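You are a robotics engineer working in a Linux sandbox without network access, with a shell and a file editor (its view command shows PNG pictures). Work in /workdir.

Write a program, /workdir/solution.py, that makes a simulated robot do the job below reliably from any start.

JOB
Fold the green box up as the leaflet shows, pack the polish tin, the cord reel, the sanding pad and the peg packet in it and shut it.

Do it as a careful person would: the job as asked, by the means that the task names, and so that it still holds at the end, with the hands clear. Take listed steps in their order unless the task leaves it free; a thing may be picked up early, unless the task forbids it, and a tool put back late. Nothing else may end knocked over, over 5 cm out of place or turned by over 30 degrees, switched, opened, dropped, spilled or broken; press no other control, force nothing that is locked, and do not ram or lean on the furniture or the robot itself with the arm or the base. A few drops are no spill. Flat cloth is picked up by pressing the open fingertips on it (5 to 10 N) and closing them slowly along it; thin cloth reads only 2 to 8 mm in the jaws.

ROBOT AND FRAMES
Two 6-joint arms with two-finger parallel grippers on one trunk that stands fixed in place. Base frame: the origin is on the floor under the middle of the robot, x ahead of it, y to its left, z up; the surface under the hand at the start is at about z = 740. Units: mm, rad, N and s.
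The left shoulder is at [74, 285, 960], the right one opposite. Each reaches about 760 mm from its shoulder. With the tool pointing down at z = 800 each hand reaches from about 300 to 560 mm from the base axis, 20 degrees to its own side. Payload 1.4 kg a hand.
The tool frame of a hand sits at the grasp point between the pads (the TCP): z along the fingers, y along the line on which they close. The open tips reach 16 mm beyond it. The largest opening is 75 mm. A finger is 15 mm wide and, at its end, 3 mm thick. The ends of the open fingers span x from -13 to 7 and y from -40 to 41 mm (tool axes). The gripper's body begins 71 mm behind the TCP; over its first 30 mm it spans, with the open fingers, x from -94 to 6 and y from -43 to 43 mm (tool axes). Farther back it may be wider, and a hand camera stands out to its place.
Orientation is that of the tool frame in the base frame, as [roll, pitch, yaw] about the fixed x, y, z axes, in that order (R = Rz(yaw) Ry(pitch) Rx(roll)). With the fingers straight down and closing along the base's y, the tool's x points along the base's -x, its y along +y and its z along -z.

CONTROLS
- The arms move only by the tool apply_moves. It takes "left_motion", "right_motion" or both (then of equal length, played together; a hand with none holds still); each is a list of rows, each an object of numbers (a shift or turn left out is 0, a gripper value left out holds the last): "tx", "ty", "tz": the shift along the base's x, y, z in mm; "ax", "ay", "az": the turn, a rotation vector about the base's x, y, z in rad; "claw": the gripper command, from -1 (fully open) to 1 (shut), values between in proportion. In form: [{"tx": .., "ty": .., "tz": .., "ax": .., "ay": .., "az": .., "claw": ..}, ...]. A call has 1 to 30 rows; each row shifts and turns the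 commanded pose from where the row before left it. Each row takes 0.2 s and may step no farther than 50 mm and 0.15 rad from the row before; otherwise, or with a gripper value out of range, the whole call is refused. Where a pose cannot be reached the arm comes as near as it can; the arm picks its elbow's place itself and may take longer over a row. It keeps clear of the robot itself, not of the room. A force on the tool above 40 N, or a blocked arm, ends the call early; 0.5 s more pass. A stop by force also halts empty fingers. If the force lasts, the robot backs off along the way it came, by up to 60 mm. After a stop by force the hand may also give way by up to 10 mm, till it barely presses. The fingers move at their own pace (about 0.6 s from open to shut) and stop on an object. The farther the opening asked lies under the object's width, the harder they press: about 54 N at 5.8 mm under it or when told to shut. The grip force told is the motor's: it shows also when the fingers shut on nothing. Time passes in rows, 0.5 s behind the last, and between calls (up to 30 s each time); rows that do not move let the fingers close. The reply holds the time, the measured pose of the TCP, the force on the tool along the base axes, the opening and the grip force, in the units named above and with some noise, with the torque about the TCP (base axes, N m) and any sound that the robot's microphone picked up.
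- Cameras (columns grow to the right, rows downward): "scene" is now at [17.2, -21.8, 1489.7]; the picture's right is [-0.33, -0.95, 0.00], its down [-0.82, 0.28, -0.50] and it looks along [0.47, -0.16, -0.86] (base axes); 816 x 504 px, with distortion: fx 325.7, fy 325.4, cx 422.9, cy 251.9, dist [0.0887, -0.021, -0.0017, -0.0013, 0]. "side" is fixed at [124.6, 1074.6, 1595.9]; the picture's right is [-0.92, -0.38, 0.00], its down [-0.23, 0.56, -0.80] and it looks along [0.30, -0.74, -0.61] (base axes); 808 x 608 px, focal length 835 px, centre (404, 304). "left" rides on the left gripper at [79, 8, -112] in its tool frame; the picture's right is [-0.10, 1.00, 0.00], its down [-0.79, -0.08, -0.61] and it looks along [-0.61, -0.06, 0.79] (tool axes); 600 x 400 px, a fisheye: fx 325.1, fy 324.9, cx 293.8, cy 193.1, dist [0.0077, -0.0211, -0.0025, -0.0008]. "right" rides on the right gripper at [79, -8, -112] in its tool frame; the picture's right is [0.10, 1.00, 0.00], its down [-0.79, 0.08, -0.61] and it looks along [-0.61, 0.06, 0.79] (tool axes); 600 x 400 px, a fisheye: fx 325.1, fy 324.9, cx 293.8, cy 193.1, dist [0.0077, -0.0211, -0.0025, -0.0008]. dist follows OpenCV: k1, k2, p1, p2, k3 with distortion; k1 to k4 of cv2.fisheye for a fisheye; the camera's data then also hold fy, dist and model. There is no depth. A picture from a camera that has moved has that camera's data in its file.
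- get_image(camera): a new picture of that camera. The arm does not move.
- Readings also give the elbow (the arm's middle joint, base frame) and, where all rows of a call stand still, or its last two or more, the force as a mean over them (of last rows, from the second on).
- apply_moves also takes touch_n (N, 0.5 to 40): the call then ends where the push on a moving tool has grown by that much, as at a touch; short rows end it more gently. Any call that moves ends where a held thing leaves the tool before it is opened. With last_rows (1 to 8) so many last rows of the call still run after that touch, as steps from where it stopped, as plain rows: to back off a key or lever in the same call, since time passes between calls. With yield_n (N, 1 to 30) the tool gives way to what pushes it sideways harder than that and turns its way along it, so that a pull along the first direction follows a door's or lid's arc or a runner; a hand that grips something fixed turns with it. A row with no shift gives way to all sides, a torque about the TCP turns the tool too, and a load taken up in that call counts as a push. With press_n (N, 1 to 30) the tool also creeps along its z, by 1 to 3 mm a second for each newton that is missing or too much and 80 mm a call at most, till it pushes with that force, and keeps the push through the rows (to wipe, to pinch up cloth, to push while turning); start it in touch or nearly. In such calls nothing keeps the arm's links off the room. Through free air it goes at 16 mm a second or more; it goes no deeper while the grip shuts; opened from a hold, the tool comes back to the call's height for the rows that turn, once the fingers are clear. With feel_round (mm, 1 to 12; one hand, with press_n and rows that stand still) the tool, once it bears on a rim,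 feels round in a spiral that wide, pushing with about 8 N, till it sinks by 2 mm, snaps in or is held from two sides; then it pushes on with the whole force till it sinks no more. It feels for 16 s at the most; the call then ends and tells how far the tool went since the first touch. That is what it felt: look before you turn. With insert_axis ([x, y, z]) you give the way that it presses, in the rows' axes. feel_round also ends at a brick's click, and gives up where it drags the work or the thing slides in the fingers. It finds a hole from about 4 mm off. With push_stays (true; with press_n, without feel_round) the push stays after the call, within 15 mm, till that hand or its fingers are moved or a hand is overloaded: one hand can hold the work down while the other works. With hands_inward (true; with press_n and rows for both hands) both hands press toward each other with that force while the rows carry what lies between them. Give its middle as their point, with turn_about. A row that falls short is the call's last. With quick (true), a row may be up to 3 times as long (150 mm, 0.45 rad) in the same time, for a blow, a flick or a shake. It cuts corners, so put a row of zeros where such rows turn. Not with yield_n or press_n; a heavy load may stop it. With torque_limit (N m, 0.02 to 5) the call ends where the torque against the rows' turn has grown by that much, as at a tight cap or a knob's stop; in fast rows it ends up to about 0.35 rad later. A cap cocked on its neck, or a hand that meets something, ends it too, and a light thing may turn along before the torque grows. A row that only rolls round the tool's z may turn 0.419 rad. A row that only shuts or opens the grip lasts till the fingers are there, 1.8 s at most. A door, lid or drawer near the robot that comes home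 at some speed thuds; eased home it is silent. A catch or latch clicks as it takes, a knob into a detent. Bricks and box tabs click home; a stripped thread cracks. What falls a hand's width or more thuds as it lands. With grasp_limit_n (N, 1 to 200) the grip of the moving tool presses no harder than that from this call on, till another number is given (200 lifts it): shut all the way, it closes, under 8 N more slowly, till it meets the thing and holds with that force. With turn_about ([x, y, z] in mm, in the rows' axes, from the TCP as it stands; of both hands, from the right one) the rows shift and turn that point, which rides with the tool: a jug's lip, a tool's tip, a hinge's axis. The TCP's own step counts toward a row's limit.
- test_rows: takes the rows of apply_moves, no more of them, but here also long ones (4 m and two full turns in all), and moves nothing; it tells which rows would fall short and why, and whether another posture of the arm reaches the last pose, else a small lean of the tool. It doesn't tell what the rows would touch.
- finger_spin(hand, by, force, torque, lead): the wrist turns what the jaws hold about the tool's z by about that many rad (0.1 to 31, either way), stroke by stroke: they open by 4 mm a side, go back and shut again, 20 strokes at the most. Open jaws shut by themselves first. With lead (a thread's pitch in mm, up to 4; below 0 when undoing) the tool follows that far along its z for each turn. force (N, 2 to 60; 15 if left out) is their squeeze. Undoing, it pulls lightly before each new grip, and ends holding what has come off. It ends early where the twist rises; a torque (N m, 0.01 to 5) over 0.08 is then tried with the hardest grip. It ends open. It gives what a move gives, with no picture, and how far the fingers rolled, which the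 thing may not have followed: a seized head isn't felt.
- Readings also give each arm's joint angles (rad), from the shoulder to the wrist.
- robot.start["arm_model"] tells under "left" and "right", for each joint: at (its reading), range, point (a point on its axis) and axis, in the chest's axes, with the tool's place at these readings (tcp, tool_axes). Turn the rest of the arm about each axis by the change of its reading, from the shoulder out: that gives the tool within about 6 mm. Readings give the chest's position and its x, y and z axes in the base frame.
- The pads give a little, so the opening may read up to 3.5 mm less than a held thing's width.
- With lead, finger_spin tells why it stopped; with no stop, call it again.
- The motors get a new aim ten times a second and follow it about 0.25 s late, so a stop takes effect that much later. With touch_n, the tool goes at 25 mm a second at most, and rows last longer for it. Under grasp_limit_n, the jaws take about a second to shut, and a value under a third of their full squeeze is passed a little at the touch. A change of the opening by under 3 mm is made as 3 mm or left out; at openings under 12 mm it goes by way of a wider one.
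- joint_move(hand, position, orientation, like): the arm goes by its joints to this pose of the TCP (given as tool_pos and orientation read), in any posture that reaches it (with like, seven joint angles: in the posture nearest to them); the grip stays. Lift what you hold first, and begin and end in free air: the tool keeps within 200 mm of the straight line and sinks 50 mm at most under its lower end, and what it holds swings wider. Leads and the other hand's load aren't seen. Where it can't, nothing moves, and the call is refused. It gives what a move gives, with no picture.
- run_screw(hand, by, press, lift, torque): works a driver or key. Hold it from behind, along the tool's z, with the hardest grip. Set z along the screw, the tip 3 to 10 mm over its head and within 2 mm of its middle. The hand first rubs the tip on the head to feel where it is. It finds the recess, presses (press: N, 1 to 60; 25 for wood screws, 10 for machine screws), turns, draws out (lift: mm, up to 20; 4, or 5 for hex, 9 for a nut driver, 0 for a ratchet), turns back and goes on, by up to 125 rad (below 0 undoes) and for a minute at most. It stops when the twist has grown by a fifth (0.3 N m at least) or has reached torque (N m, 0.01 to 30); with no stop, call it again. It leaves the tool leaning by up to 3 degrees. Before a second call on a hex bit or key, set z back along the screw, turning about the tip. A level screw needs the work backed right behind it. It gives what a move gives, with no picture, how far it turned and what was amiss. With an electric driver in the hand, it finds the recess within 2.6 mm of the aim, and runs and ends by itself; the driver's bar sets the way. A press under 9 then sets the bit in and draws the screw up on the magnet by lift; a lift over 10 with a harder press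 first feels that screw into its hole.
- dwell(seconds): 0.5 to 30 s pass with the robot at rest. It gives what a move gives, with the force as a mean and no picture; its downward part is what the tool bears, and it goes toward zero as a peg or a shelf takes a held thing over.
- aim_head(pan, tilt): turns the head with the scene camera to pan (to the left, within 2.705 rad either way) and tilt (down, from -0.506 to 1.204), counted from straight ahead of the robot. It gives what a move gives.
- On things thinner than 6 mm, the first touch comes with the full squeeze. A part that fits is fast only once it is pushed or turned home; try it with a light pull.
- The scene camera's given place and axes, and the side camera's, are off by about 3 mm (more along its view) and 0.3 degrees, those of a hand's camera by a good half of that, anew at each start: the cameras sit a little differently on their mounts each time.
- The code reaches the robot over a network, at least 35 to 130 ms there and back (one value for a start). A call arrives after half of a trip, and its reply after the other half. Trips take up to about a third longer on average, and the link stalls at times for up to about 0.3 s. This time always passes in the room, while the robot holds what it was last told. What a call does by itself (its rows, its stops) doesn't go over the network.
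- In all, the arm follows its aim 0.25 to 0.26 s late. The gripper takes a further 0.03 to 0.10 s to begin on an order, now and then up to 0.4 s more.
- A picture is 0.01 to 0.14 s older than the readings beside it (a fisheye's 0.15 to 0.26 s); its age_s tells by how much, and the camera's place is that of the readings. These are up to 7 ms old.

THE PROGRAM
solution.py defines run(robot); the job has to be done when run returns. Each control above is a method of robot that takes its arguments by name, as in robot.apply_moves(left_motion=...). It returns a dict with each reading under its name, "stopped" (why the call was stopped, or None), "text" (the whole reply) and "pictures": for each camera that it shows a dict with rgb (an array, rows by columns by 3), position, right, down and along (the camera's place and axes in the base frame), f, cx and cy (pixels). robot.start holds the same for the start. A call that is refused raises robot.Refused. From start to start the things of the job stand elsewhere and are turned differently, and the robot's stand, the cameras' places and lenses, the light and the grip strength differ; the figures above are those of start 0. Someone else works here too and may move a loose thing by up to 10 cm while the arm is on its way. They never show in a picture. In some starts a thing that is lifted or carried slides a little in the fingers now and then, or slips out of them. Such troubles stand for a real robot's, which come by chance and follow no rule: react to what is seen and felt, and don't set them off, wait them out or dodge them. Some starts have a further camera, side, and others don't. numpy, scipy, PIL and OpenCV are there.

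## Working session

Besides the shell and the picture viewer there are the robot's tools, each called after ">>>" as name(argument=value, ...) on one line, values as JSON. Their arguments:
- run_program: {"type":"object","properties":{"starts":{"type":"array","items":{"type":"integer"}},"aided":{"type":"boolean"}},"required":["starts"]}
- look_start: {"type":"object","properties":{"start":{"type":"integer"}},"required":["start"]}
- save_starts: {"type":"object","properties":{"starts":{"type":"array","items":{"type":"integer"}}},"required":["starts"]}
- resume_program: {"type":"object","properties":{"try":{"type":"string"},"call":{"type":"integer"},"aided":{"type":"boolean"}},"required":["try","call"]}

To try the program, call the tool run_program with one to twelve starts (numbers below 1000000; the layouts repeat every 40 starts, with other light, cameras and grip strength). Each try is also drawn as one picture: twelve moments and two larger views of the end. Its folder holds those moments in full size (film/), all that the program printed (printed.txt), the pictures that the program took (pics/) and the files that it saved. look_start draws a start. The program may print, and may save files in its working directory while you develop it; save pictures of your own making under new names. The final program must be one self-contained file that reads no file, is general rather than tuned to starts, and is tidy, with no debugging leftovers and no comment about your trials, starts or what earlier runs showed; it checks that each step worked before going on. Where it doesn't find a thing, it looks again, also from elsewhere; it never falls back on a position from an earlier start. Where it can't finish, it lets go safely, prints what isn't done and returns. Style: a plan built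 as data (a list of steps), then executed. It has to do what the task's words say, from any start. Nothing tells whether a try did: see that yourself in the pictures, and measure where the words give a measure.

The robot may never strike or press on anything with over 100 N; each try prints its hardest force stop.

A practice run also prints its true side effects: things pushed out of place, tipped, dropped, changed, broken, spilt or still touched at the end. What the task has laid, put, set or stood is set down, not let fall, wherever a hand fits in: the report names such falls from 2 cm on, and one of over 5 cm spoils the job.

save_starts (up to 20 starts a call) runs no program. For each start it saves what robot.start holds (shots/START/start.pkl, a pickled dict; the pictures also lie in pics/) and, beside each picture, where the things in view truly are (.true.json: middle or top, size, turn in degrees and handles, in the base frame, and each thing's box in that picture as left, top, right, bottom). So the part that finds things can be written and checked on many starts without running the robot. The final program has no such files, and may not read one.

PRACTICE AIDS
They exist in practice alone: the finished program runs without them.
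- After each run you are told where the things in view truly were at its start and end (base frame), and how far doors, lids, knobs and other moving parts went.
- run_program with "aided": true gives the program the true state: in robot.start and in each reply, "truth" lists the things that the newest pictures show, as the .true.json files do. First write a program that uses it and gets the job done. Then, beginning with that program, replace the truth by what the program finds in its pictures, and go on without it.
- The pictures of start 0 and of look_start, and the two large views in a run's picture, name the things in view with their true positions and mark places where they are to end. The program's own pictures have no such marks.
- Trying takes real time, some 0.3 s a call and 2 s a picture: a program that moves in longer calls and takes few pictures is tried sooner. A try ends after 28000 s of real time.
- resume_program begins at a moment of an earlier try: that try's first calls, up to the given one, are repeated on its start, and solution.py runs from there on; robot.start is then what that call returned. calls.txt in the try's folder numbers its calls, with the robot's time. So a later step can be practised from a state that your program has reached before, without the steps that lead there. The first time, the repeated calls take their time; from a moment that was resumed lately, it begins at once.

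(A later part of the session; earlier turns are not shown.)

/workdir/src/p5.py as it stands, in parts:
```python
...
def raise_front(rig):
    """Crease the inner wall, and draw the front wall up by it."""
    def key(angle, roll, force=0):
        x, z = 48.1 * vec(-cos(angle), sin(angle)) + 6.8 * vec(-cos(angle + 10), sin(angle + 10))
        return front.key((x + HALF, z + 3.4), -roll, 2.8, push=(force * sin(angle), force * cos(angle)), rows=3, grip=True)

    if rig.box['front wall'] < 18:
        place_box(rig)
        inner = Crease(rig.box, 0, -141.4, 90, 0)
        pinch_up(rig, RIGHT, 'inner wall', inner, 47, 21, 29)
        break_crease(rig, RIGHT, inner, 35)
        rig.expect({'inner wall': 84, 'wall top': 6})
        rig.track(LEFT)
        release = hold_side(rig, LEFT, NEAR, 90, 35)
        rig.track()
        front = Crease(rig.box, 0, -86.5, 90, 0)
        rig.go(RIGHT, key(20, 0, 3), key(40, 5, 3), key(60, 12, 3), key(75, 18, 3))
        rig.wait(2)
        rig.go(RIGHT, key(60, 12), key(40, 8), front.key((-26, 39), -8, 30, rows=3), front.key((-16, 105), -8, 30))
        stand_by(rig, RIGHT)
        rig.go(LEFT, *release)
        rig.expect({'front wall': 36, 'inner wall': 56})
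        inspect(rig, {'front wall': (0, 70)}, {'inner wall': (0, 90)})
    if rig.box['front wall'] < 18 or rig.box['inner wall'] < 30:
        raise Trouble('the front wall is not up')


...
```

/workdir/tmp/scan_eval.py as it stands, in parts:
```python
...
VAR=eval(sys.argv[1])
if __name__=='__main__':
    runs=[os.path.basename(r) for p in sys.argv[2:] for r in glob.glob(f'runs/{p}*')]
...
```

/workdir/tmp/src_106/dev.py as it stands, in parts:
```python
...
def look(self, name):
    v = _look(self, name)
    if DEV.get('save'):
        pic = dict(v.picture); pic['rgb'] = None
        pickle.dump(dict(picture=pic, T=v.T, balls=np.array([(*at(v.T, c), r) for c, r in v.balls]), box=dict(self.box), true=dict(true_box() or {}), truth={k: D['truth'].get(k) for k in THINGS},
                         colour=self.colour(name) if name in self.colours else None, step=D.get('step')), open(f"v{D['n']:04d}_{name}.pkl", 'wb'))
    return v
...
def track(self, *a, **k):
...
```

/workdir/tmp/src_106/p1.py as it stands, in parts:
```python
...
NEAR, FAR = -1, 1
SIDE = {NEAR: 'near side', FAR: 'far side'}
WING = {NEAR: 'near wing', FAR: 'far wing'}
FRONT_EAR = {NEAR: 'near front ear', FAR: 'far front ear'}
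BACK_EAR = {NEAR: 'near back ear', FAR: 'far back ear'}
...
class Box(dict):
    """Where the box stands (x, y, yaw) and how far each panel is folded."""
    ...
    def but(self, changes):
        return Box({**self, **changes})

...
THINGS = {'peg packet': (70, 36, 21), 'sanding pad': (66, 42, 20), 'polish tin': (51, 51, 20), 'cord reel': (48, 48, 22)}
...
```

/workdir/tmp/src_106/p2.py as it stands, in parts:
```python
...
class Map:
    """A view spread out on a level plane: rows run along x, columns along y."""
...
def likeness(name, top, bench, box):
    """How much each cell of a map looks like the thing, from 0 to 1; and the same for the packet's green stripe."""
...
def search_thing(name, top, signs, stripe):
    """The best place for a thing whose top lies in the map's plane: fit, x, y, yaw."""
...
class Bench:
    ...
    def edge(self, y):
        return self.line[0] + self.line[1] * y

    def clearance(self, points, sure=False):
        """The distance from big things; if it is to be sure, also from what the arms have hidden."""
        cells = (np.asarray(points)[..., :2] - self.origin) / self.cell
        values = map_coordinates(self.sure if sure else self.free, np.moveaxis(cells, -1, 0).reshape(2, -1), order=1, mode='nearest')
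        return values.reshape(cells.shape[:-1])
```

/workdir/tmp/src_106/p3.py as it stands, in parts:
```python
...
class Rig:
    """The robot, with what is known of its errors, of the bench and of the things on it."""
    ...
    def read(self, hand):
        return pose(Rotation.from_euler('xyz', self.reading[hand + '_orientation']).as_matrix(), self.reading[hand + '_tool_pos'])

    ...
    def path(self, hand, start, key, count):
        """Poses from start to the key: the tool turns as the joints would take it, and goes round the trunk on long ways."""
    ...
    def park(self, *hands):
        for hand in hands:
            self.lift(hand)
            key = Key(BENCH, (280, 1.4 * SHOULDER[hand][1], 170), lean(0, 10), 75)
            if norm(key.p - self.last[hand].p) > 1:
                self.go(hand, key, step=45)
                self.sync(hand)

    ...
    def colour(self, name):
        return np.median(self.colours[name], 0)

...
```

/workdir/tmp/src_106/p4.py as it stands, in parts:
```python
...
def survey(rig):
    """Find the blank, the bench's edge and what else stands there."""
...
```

```bash
cd /workdir && cat tmp/lib.py | head -60; sed -n '/^def likeness/,/^def [a-z_]*(rig/p' src/p2.py | head -90; cat runs/106_start235/pics/724_scene.json; python3 -c "
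import cv2
a=cv2.imread('runs/106_start235/pics/724_scene.png');b=cv2.imread('runs/106_start205/pics/770_scene.png')
import numpy as np
cv2.imwrite('tmp/two.png',cv2.resize(np.vstack([a,b]),None,fx=1.4,fy=1.4))"
```

```text
import sys,pickle,glob,os,base64,zlib,numpy as np
from PIL import Image
src=''.join(open(f'src/p{i}.py').read() for i in (1,2,3,4,5,9)); exec(src)
np.set_printoptions(precision=1, suppress=True, linewidth=220, formatter={'float': lambda x: f'{x:.1f}', 'int': str})
def unplain(o):
    if isinstance(o, tuple) and len(o) == 2 and isinstance(o[0], str) and o[0].startswith('@'):
        if o[0] == '@Box': return Box(o[1])
        x = object.__new__(globals()[o[0][1:]]); vars(x).update(unplain(o[1])); return x
    if isinstance(o, dict): return {k: unplain(v) for k, v in o.items()}
    if isinstance(o, list): return [unplain(v) for v in o]
    return o
def load_rig(run,step):
    st=pickle.loads(zlib.decompress(base64.b64decode(open(glob.glob(f'runs/{run}/s{step:02d}_*.txt')[0]).read())))
    rig=object.__new__(Rig); vars(rig).update(unplain(st['rig'])); rig.reading=st['reading']; return rig
_c={}
def files(run):
    if run not in _c:
        import json
        idx={}
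        for j in glob.glob(f'runs/{run}/pics/*.json'):
            if 'true' in j: continue
            idx.setdefault(j.split('_')[-1][:-5],[]).append(j[:-5]+'.png')
        out={}
        for cam,l in idx.items():
            l.sort(key=lambda f:int(os.path.basename(f).split('_')[0])); vs=sorted(glob.glob(f'runs/{run}/v*_{cam}.pkl'))
            for v,p in zip(vs[::-1],l[::-1]): out[int(os.path.basename(v)[1:5])]=(v,p,cam)
        _c[run]=dict(sorted(out.items()))
    return _c[run]
def load_view(run,n):
    v,p,cam=files(run)[n]; d=pickle.load(open(v,'rb')); d['picture']['rgb']=np.array(Image.open(p).convert('RGB')); d['cam']=cam; d['file']=p
    return View(d['picture'],d['T'],d['balls']),d
def likeness(name, top, bench, box):
    """How much each cell of a map looks like the thing, from 0 to 1; and the same for the packet's green stripe."""
    light, red, yellow = (unshaded if name == 'peg packet' else tints)(top, bench)
    stripe = ramp(red, -0.06, -0.18) * (1 - cv2.dilate(top.paint(map(top.cast, box.outlines())), disc(2)))
    return {'cord reel': ramp(red, 0.2, 0.5),
            'polish tin': ramp(yellow, 0.05, 0.16) * ramp(red, 0.32, 0.22) * ramp(red, -0.2, -0.1),
            'sanding pad': ramp(yellow, -0.06, -0.15) * ramp(light, 0.15, -0.05) * ramp(red, -0.3, -0.2),
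            'peg packet': np.maximum(ramp(yellow, -0.015, -0.06) * ramp(light, -0.25, -0.05) * ramp(red, -0.3, -0.15), stripe)}[name], stripe


def search_thing(name, top, signs, stripe):
    """The best place for a thing whose top lies in the map's plane: fit, x, y, yaw."""
    def fit(yaw, middle, depth):
        outline = footprint(name, *middle, yaw) + (0, 0, TABLE + top.z)
        scores = top.match(signs, [top.cast(np.r_[outline, outline - (0, 0, depth)])], middle, 90, 8)
        for side in (-1, 1) if name == 'peg packet' else ():
            band = at(flat(*middle, yaw), [(x, side * y, 0) for x in (-35, 35) for y in (11.5, 17.5)])
            scores = np.maximum(scores, 0.75 * scores + 0.5 * top.match(stripe, [band], middle, 60, 8))
        return *top.peak(scores), yaw

    _, x, y, yaw = max(fit(yaw, top.points[..., :2].mean((0, 1)), 0) for yaw in range(0, 1 if is_round(name) else 180, 15))
    turns = [0] if is_round(name) else np.arange(-15, 16, 3)
    return vec(*max(fit(yaw + turn, vec(x, y), 0 if name == 'cord reel' else THINGS[name][2]) for turn in turns))


class Bench:
    """The bench's near edge, and how far each spot on it is from the big things that stand there."""

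    def __init__(self, views, bench, box):
        top, other = (Map(view, (60, 900), (-700, 800), 0, 4) for view in views)
        self.origin, self.cell = top.origin, top.cell
        light, red, yellow = np.where(top.shown, tints(top, bench), tints(other, bench))
        bare = ramp(np.hypot(red, yellow), 0.075, 0.035) * ramp(light, -0.6, -0.35)
        seen = (top.shown | other.shown) & (cv2.dilate(top.paint(map(top.cast, box.outlines())), disc(3)) == 0)
        x, y = top.points[..., 0], top.points[..., 1]

        def band(line, low, high):
            beyond = x - line[0] - line[1] * y
            return seen & (np.abs(y) < 420) & (beyond > low) & (beyond <= high)

        line = max(product(np.arange(100, box['x'] - 40, 4), np.arange(-.06, .07, .02)),
                   key=lambda line: bare[band(line, 0, 40)].sum() - 2 * bare[band(line, -24, 0)].sum())
        # The bench's front face shows as a darker strip before the edge itself.
        levels = vec(*[np.median(light[band(line, d - 2, d + 2)]) for d in range(0, 40, 4)])
        self.line = line[0] + 4 * np.argmax(levels > levels[-1] - 0.06), line[1]
        on_bench = x > self.edge(y) + 12
        self.free = self.distances(on_bench & seen & (bare < 0.4))
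        self.sure = self.distances(on_bench & (seen & (bare < 0.4) | ~top.shown & ~other.shown))

    def distances(self, taken):
        """How far each cell is from the big patches among those taken."""
        taken = cv2.morphologyEx(cv2.morphologyEx(taken.astype(np.uint8), cv2.MORPH_CLOSE, disc(1)), cv2.MORPH_OPEN, disc(2))
        fixed = cv2.morphologyEx(taken, cv2.MORPH_OPEN, disc(11))
        for _ in range(14):
            fixed = cv2.dilate(fixed, disc(1)) & taken
        outside, inside = (np.minimum(cv2.distanceTransform(mask, cv2.DIST_L2, 3), 200) for mask in (1 - fixed, fixed))
        return (outside - inside) * self.cell

    def edge(self, y):
        return self.line[0] + self.line[1] * y

    def clearance(self, points, sure=False):
        """The distance from big things; if it is to be sure, also from what the arms have hidden."""
        cells = (np.asarray(points)[..., :2] - self.origin) / self.cell
        values = map_coordinates(self.sure if sure else self.free, np.moveaxis(cells, -1, 0).reshape(2, -1), order=1, mode='nearest')
        return values.reshape(cells.shape[:-1])
{"position": [23.5, 0.1, 1492.6], "right": [0.0009, -1.0, 0.0], "down": [-0.8426, -0.0008, -0.5386], "along": [0.5386, 0.0005, -0.8426], "f": 392.2, "cx": 422.9, "cy": 251.9, "fy": 391.9, "dist": [0.0887, -0.021, -0.0017, -0.0013, 0], "model": "radial", "age_s": 0.052}
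```

View /workdir/tmp/two.png

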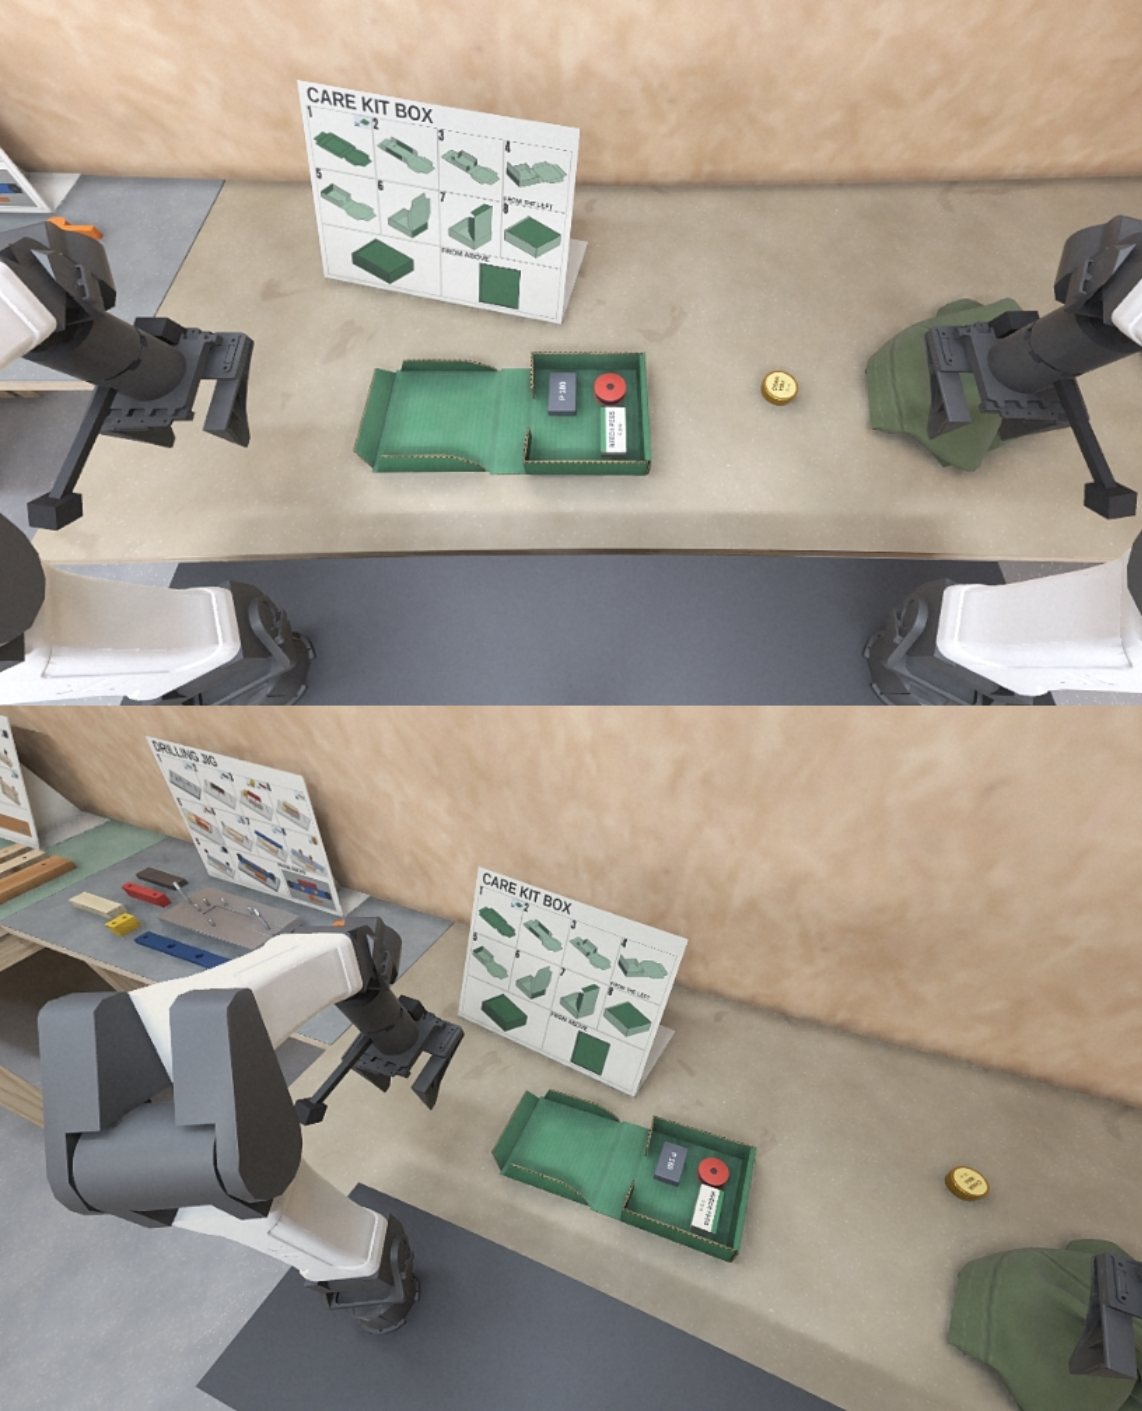

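```bash
cd /workdir && sed -n '/^class View/,/^def /p' src/p2.py | head -120; sed -n '/def look/,/def sight/p' src/p3.py | head -60; grep -n "LEAST_FIT\|^THINGS" src/*.py; sed -n '/^def unshaded/,/^def likeness/p' src/p2.py; ls runs/106_start235/pics | sort -n | head -14 | tr '\n' ' '
```

```text
class View:
    """A picture, the pose of its camera and the balls that cover the robot in it."""

    def __init__(self, picture, T, balls):
        self.picture, self.T, self.balls = picture, T, list(zip(at(inv(T), balls[:, :3]), balls[:, 3]))
        self.rgb = cv2.GaussianBlur(picture['rgb'].astype(np.float32), (0, 0), 0.6)
        self.excess = self.rgb[..., 1] - self.rgb[..., 0]
        self.hue = self.excess / (self.rgb[..., 1] + self.rgb[..., 0] + 20)
        self.green = ramp(self.hue, 0, 0.15)

    @property
    def eye(self):
        return self.T[:3, 3]

    def pixels(self, points, T=None):
        p, (x, y, z) = self.picture, np.moveaxis(at(inv(self.T if T is None else T), points), -1, 0)
        d = p.get('dist', [0] * 5)
        if p.get('model') == 'fisheye':
            r = np.hypot(x, y) + 1e-9
            t = np.arctan2(r, z)
            k = t * np.polyval([d[3], d[2], d[1], d[0], 1], t * t) / r
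            a, b, out = x * k, y * k, t > 1.05
        else:
            x, y = x / np.maximum(z, 1e-3), y / np.maximum(z, 1e-3)
            r2 = x * x + y * y
            k = np.polyval([d[4], d[1], d[0], 1], r2)
            a, b = x * k + 2 * d[2] * x * y + d[3] * (r2 + 2 * x * x), y * k + d[2] * (r2 + 2 * y * y) + 2 * d[3] * x * y
            out = r2 > 2.2
        return np.where(out[..., None], -1e4, np.stack([p['f'] * a + p['cx'], p.get('fy', p['f']) * b + p['cy']], -1))

    def shows(self, points):
        """Which points lie in the picture and are not behind the robot."""
        px, rays = self.pixels(points), at(inv(self.T), points)
        shown = ((px > 4) & (px < np.array(self.rgb.shape[1::-1]) - 5)).all(-1)
        far = norm(rays, axis=-1)
        for offset, radius in self.balls:
            along = np.clip(rays @ offset / far, 0, far)
            shown &= offset @ offset - 2 * along * (rays @ offset) / far + along ** 2 > radius ** 2
        return shown

    @staticmethod
    def sample(image, px):
        return map_coordinates(image, np.moveaxis(px, -1, 0)[::-1], order=1, mode='nearest')


class Map:
    """A view spread out on a level plane: rows run along x, columns along y."""

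    def __init__(self, view, x, y, z, cell):
        self.view, self.origin, self.z, self.cell = view, vec(x[0], y[0]), z, cell
        X, Y = np.meshgrid(np.arange(*x, cell), np.arange(*y, cell), indexing='ij')
        self.points = np.stack([X, Y, np.full(X.shape, TABLE + z)], -1)
        self.px = view.pixels(self.points).astype(np.float32)
        self.shown = view.shows(self.points)

    def spread(self, image):
        return cv2.remap(image, self.px[..., 0], self.px[..., 1], cv2.INTER_LINEAR)

    def cast(self, points):
        """Where points appear on the plane."""
        eye = self.view.eye
        return (eye + (points - eye) * ((TABLE + self.z - eye[2]) / (points[:, 2] - eye[2]))[:, None])[:, :2]

    def paint(self, shapes, origin=None, size=None):
        origin = self.origin if origin is None else origin
        mask = np.zeros(self.shown.shape if size is None else (size, size), np.uint8)
        for shape in shapes:
            cells = np.round((shape[:, :2] - origin)[:, ::-1] / self.cell * 16).astype(np.int32)
            cv2.fillConvexPoly(mask, cv2.convexHull(cells), 1, shift=4)
        return mask

    def match(self, signs, shapes, middle, reach, border):
        """Slide the shapes over a map of +1 (like them) and -1 (unlike): how well they fit at each cell, -1 to 1."""
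        n = int(reach / self.cell)
        inside = self.paint(shapes, middle - n * self.cell, 2 * n + 1)
        ring = cv2.dilate(inside, disc(border / self.cell)) - inside
        template = (inside / inside.sum() - ring / ring.sum()).astype(np.float32) / 2
        return cv2.filter2D(signs.astype(np.float32), -1, template, borderType=cv2.BORDER_CONSTANT)

    def peak(self, scores):
        best = np.unravel_index(scores.argmax(), scores.shape)
        return scores[best], *self.points[best][:2]


def disc(radius):
    def look(self, name):
        picture = self.call('get_image', camera=name)['pictures'][name]
        balls = [arm.balls(backward(hand, self.read(hand)), self.opening(hand))[:-3 if hand == name else None]
                 for hand, arm in self.arms.items()]
        return View(picture, self.camera(name, camera_pose(picture)), np.concatenate(balls))

    def sight(self, name, view, rough=False):
src/p1.py:274:THINGS = {'peg packet': (70, 36, 21), 'sanding pad': (66, 42, 20), 'polish tin': (51, 51, 20), 'cord reel': (48, 48, 22)}
src/p2.py:262:LEAST_FIT = {'peg packet': 0.63, 'sanding pad': 0.6, 'polish tin': 0.45, 'cord reel': 0.45}
src/p3.py:282:        return vec(*place) if score > LEAST_FIT[name] else None
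def unshaded(top, bench):
    """The tints, counted from the bare bench near each cell, since shadows change its colour."""
    light, red, yellow = maps = tints(top, bench)
    bare = (top.shown & (light > -1) & (np.abs(red - 0.06) < 0.11) & (np.abs(yellow - 0.07) < 0.1)).astype(np.float32)

    def blur(image):
        return cv2.GaussianBlur(image, (0, 0), 25 / top.cell)
    return [tint - blur(tint * bare) / (blur(bare) + 0.03) for tint in maps]


def likeness(name, top, bench, box):
000_left.json 000_left.png 000_right.json 000_right.png 000_scene.json 000_scene.png 000_side.json 000_side.png 004_scene.json 004_scene.png 006_scene.json 006_scene.png 008_scene.json 008_scene.png 
```

```bash
cd /workdir && sed -n '/^class Rig/,/def go/p' src/p3.py | head -110; cat tmp/fake.py | head -60; sed -n '/^def bench_colours/,/^def /p' src/p2.py
```

```text
class Rig:
    """The robot, with what is known of its errors, of the bench and of the things on it."""

    def __init__(self, robot):
        self.robot, self.reading = robot, dict(robot.start)
        self.arms = {hand: Arm(hand, inv(self.read(hand)) @ camera_pose(robot.start['pictures'][hand])) for hand in HANDS}
        self.command = {hand: self.read(hand) for hand in HANDS}
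        self.jaws = {hand: self.opening(hand) for hand in HANDS}
        self.last = {hand: Key(self.read(hand), (0, 0, 0), np.eye(3), tip=(0, 0, 0)) for hand in HANDS}
        self.head_error, self.sightings, self.placements, self.colours = np.zeros(6), [], [], {}
        self.box, self.bench, self.things, self.sounds, self.retry = Box(x=400, y=100), None, {}, [], 0

    def call(self, control, **arguments):
        reply = getattr(self.robot, control)(**arguments)
        self.reading.update(reply)
        self.sounds += re.findall(r'click', reply['text'])
        return reply

    def wait(self, seconds):
        self.call('dwell', seconds=seconds)

    def read(self, hand):
        return pose(Rotation.from_euler('xyz', self.reading[hand + '_orientation']).as_matrix(), self.reading[hand + '_tool_pos'])

    def opening(self, hand):
        return self.reading[hand + '_opening']

    def tool(self, hand):
        return self.arms[hand].tool(backward(hand, self.read(hand)))

    def miss(self, hand, key):
        """How far the hand's point is short of the key."""
        return key.p - at(self.tool(hand), key.tip)

    # ------------------------------------------------------------ moving

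    def aim(self, hand, key):
        """The joint angles to ask for: the soft joints give the push when they are held back from them."""
        q = self.arms[hand].joints(key.pose)
        T, points, axes = forward(hand, q)
        return np.clip(q + np.cross(axes, at(T, key.tip) - points) @ key.push / 1000 / STIFFNESS, LOW, HIGH)

    def path(self, hand, start, key, count):
        """Poses from start to the key: the tool turns as the joints would take it, and goes round the trunk on long ways."""
        q0, q1, poses = backward(hand, start), self.aim(hand, key), [start]
        a, b = start[:3, 3], forward(hand, q1)[0][:3, 3]
        for t in np.linspace(0, 1, count + 1)[1:]:
            p = a + t * (b - a)
            if norm(b - a) > 200:
                p[:2] *= max(1, min(380, norm(a[:2]) + t * (norm(b[:2]) - norm(a[:2]))) / norm(p[:2]))
            T = pose(forward(hand, q0 + t * (q1 - q0))[0][:3, :3], p)
            poses.append(forward(hand, np.clip(backward(hand, T), LOW, HIGH))[0])
        return poses

    def rows(self, hand, key, step):
        """The rows that take a hand to a key, each with the pose that it starts from."""
        count, size = key.rows, 1
        while size >= 1:
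            count = int(np.ceil(count * size))
            poses = self.path(hand, self.command[hand], key, count)
            size = 0.999 * max(max(norm(d[:3]) / step, norm(d[3:]) / 24) for d in map(apart, poses[1:], poses))
        rows = list(map(row_between, poses, poses[1:]))
        if key.grip or key.opening is not None:
            openings = np.zeros(count) if key.grip else np.linspace(self.jaws[hand], key.opening, count + 1)[1:]
            for row, opening in zip(rows, openings):
                row['claw'] = float(np.clip(1 - opening / 37.5, -1, 1))
            self.jaws[hand] = openings[-1]
        self.command[hand], self.last[hand] = poses[-1], key
        return zip(rows, poses)

    def go(self, hand, *keys, step=20, retries=2, **options):
"""Kinematic dry run: a fake robot that follows its commands; reports joint room per step."""
import sys,pickle,numpy as np
src=''.join(open(f'src/p{i}.py').read() for i in (1,2,3,4,5,9)); exec(src)
st=pickle.load(open('shots/0/start.pkl','rb'))
class Fake:
    Refused=ValueError; start=st
class B:
    def edge(s,y): return EDGE+0*y
    def clearance(s,p): return np.full(np.asarray(p).shape[:-1],500.)
def trial(x,y,yaw):
    rig=Rig(Fake()); rig.bench=B(); rig.box=Box(x=x,y=y,yaw=yaw); worst={}; cur=[None]; t=[0]
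    def call(control,**k):
        for h in HANDS:
            T=rig.command[h]; rig.reading[h+'_tool_pos']=T[:3,3]; rig.reading[h+'_orientation']=Rotation.from_matrix(T[:3,:3]).as_euler('xyz')
            if h+'_motion' in k and control=='apply_moves': rig.reading[h+'_opening']=rig.last[h].opening if rig.last[h].grip and rig.last[h].opening else rig.jaws[h]
        if control=='apply_moves': t[0]+=.2*len([v for n,v in k.items() if 'motion' in n][0])+.6
        if 'stop' in str(cur[0]) or 'lock' in str(cur[0]): rig.sounds+=['c']*2
        return dict(text='',stopped=None)
    rig.call=call; rig.allowed=lambda *a,**k:True; rig.track=lambda *a,**k:None; rig.miss=lambda h,k:np.zeros(3)
    aim=rig.aim
    def aim2(h,key):
        q=rig.arms[h].joints(key.pose); T,p,a=forward(h,q); q=q+np.cross(a,at(T,key.tip)-p)@key.push/1000/STIFFNESS
        m=np.degrees(np.minimum(q-LOW,HIGH-q)); k=(cur[0],h[0])
        if m.min()<worst.get(k,(99,))[0]: worst[k]=(m.min(),m.argmin(),at(inv(rig.box.frame),key.p).round())
        return aim(h,key)
    rig.aim=aim2; globals()['place_box']=lambda *a:None
    for title,step,*a in PLAN[3:]:
        if step in (pack,calibrate) or "tow" in title: continue
        cur[0]=title
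        try: step(rig,*a)
        except Trouble as e: print('  trouble',title,e)
    print((x,y,yaw),'time',round(t[0]))
    for k,w in worst.items():
        if w[0]<3: print('    ',k,round(w[0],1),'joint',w[1],w[2])
EDGE=190
for a in eval(sys.argv[1]) if len(sys.argv)>1 else ((363,-10,4),(399,30,4)): trial(*a)
def bench_colours(view, box):
    """The colours seen in a ring round the box."""
    top = Map(view, (box['x'] - 420, box['x'] + 420), (box['y'] - 420, box['y'] + 420), 0, 8)
    covered = top.paint(map(top.cast, box.outlines()))
    ring = cv2.dilate(covered, disc(9)) > cv2.dilate(covered, disc(2))
    colours = top.spread(view.rgb)[ring & top.shown]
    return colours[(colours[:, 0] > colours[:, 2] * 1.03) & (colours[:, 0] < colours[:, 1] * 1.3)]


def tints(top, bench):
```

```bash
cd /workdir && cat > tmp/rep.py <<'E'
import sys,pickle,json,glob,os,numpy as np
from PIL import Image
src=''.join(open(f'src/p{i}.py').read() for i in (1,2,3,4,5,9)); exec(src)
np.set_printoptions(precision=2, suppress=True)
st=pickle.load(open('shots/0/start.pkl','rb'))
class Fake:
    Refused=ValueError; start=st
def pic(f):
    d=json.load(open(f[:-4]+'.json')); d['rgb']=np.array(Image.open(f).convert('RGB')); return d
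def make(run):
    rig=Rig(Fake()); fs=sorted(glob.glob(f'runs/{run}/pics/*_scene.png'),key=lambda f:int(os.path.basename(f).split('_')[0])); rig.queue=fs[1:]
    def call(control,**k):
        for h in HANDS:
            T=rig.command[h]; rig.reading[h+'_tool_pos']=T[:3,3]; rig.reading[h+'_orientation']=Rotation.from_matrix(T[:3,:3]).as_euler('xyz')
        if control=='get_image': return dict(pictures={k['camera']:pic(rig.queue.pop(0))})
        return dict(text='',stopped=None)
    rig.call=call; rig.allowed=lambda *a,**k:True; rig.miss=lambda h,k:np.zeros(3)
    survey(rig); rig.park(*HANDS); return rig,fs
FOLD={SIDE[NEAR]:90,SIDE[FAR]:90,'front wall':90,'wall top':90,'inner wall':90,WING[NEAR]:92,WING[FAR]:92,'tuck':60,**{e[s]:90 for e in (FRONT_EAR,BACK_EAR) for s in SIDE}}
if __name__=='__main__':
  for run,n,b in (('106_start235',724,(383,6,0)),('106_start205',770,(382,10,3))):
    rig,fs=make(run); rig.box=Box(dict(x=b[0],y=b[1],yaw=b[2])).but(FOLD) if 0 else rig.box.but(dict(x=b[0],y=b[1],yaw=b[2],**FOLD))
    for f in [f for f in fs if int(os.path.basename(f)[:3])>=n][:3]:
        rig.queue=[f,f]; rig.track(); view=rig.look('scene'); print(f, rig.box['x'],rig.box['y'],rig.box['front wall'])
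        for name in THINGS:
          for x,y in (((140,840),(-600,500)),((b[0]-110,b[0]+110),(b[1]-110,b[1]+110))):
            top = Map(view, x, y, THINGS[name][2], 2)
            free = (top.points[..., 0] > rig.bench.edge(top.points[..., 1]) - 20) & (rig.bench.clearance(top.points) > -10)
            signs = [(2 * like * free - 1) * top.shown for like in likeness(name, top, rig.colour('scene'), rig.box)]
            r=search_thing(name, top, *signs); print('   ',name,r, rig.bench.clearance(r[1:3]))
            if name=='peg packet' and x[0]==140: cv2.imwrite(f'tmp/sg_{run[-3:]}.png',((np.vstack(signs)+1)*127).astype(np.uint8)[::-1,::-1])
E
time python3 tmp/rep.py
```

```text
runs/106_start235/pics/724_scene.png 386.39250137493804 7.928012757070858 88.82101638829302
    peg packet [  0.74 700.    34.    -9.  ] 9.55
    peg packet [  0.68 363.   -36.    -3.  ] 233.38506
    sanding pad [  0.82 424.    46.     3.  ] 141.15741
    sanding pad [  0.82 425.    46.     3.  ] 140.20241
    polish tin [   0.93  436.   -286.      0.  ] 379.13504
    polish tin [  0.03 335.    78.     0.  ] 223.34378
    cord reel [  0.86 428.   -26.     0.  ] 167.16702
    cord reel [  0.86 427.   -26.     0.  ] 168.12202
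runs/106_start235/pics/729_scene.png 386.35279260737605 8.225278836445765 88.44349012641455
    peg packet [  0.74 700.    34.    -9.  ] 9.55
    peg packet [  0.68 363.   -36.    -3.  ] 233.38506
    sanding pad [  0.83 426.    46.     3.  ] 139.2474
    sanding pad [  0.82 425.    46.     3.  ] 140.20241
    polish tin [   0.92  436.   -286.      0.  ] 379.13504
    polish tin [  0.03 335.    78.     0.  ] 223.34378
    cord reel [  0.86 428.   -26.     0.  ] 167.16702
    cord reel [  0.86 427.   -26.     0.  ] 168.12202
runs/106_start235/pics/730_scene.png 386.29597241319215 8.421674034394337 88.19011682430902
    peg packet [  0.73 700.    34.    -9.  ] 9.55
    peg packet [  0.68 363.   -36.    -3.  ] 233.38506
    sanding pad [  0.83 424.    46.     3.  ] 141.15741
    sanding pad [  0.83 425.    46.     3.  ] 140.20241
    polish tin [   0.92  436.   -286.      0.  ] 379.13504
    polish tin [  0.03 455.    78.     0.  ] 108.7436
    cord reel [  0.86 428.   -26.     0.  ] 167.16702
    cord reel [  0.86 427.   -26.     0.  ] 168.12202
runs/106_start205/pics/770_scene.png 382.72749575475245 11.784226668446335 88.33963368980368
    peg packet [  0.65 360.   -22.    -6.  ] 234.98605
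    peg packet [  0.65 360.   -22.    -6.  ] 234.98605
    sanding pad [  0.82 416.    50.     3.  ] 143.0252
    sanding pad [  0.82 416.    50.     3.  ] 143.0252
    polish tin [   0.86  568.   -392.      0.  ] 100.75242
    polish tin [  0.02 326.    78.     0.  ] 185.50864
    cord reel [  0.89 420.   -20.     0.  ] 208.21805
    cord reel [  0.89 420.   -20.     0.  ] 208.21805
runs/106_start205/pics/775_scene.png 382.7081774731743 11.946470138788754 88.05766414987102
    peg packet [  0.64 360.   -22.    -6.  ] 234.98605
    peg packet [  0.65 360.   -22.    -6.  ] 234.98605
    sanding pad [  0.82 416.    50.     3.  ] 143.0252
    sanding pad [  0.82 416.    50.     3.  ] 143.0252
    polish tin [   0.87  568.   -392.      0.  ] 100.75242
    polish tin [  0.02 328.    76.     0.  ] 184.42725
    cord reel [  0.89 420.   -20.     0.  ] 208.21805
    cord reel [  0.89 420.   -20.     0.  ] 208.21805
runs/106_start205/pics/776_scene.png 382.7247324118138 11.898328829194128 88.04700134940691
    peg packet [  0.65 360.   -22.    -6.  ] 234.98605
    peg packet [  0.65 360.   -22.    -6.  ] 234.98605
    sanding pad [  0.82 416.    50.     3.  ] 143.0252
    sanding pad [  0.82 416.    50.     3.  ] 143.0252
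    polish tin [   0.86  568.   -392.      0.  ] 100.75242
    polish tin [  0.02 328.    76.     0.  ] 184.42725
    cord reel [  0.89 420.   -20.     0.  ] 208.21805
    cord reel [  0.89 420.   -20.     0.  ] 208.21805
real	0m12.474s
user	0m12.339s
sys	0m0.262s
```

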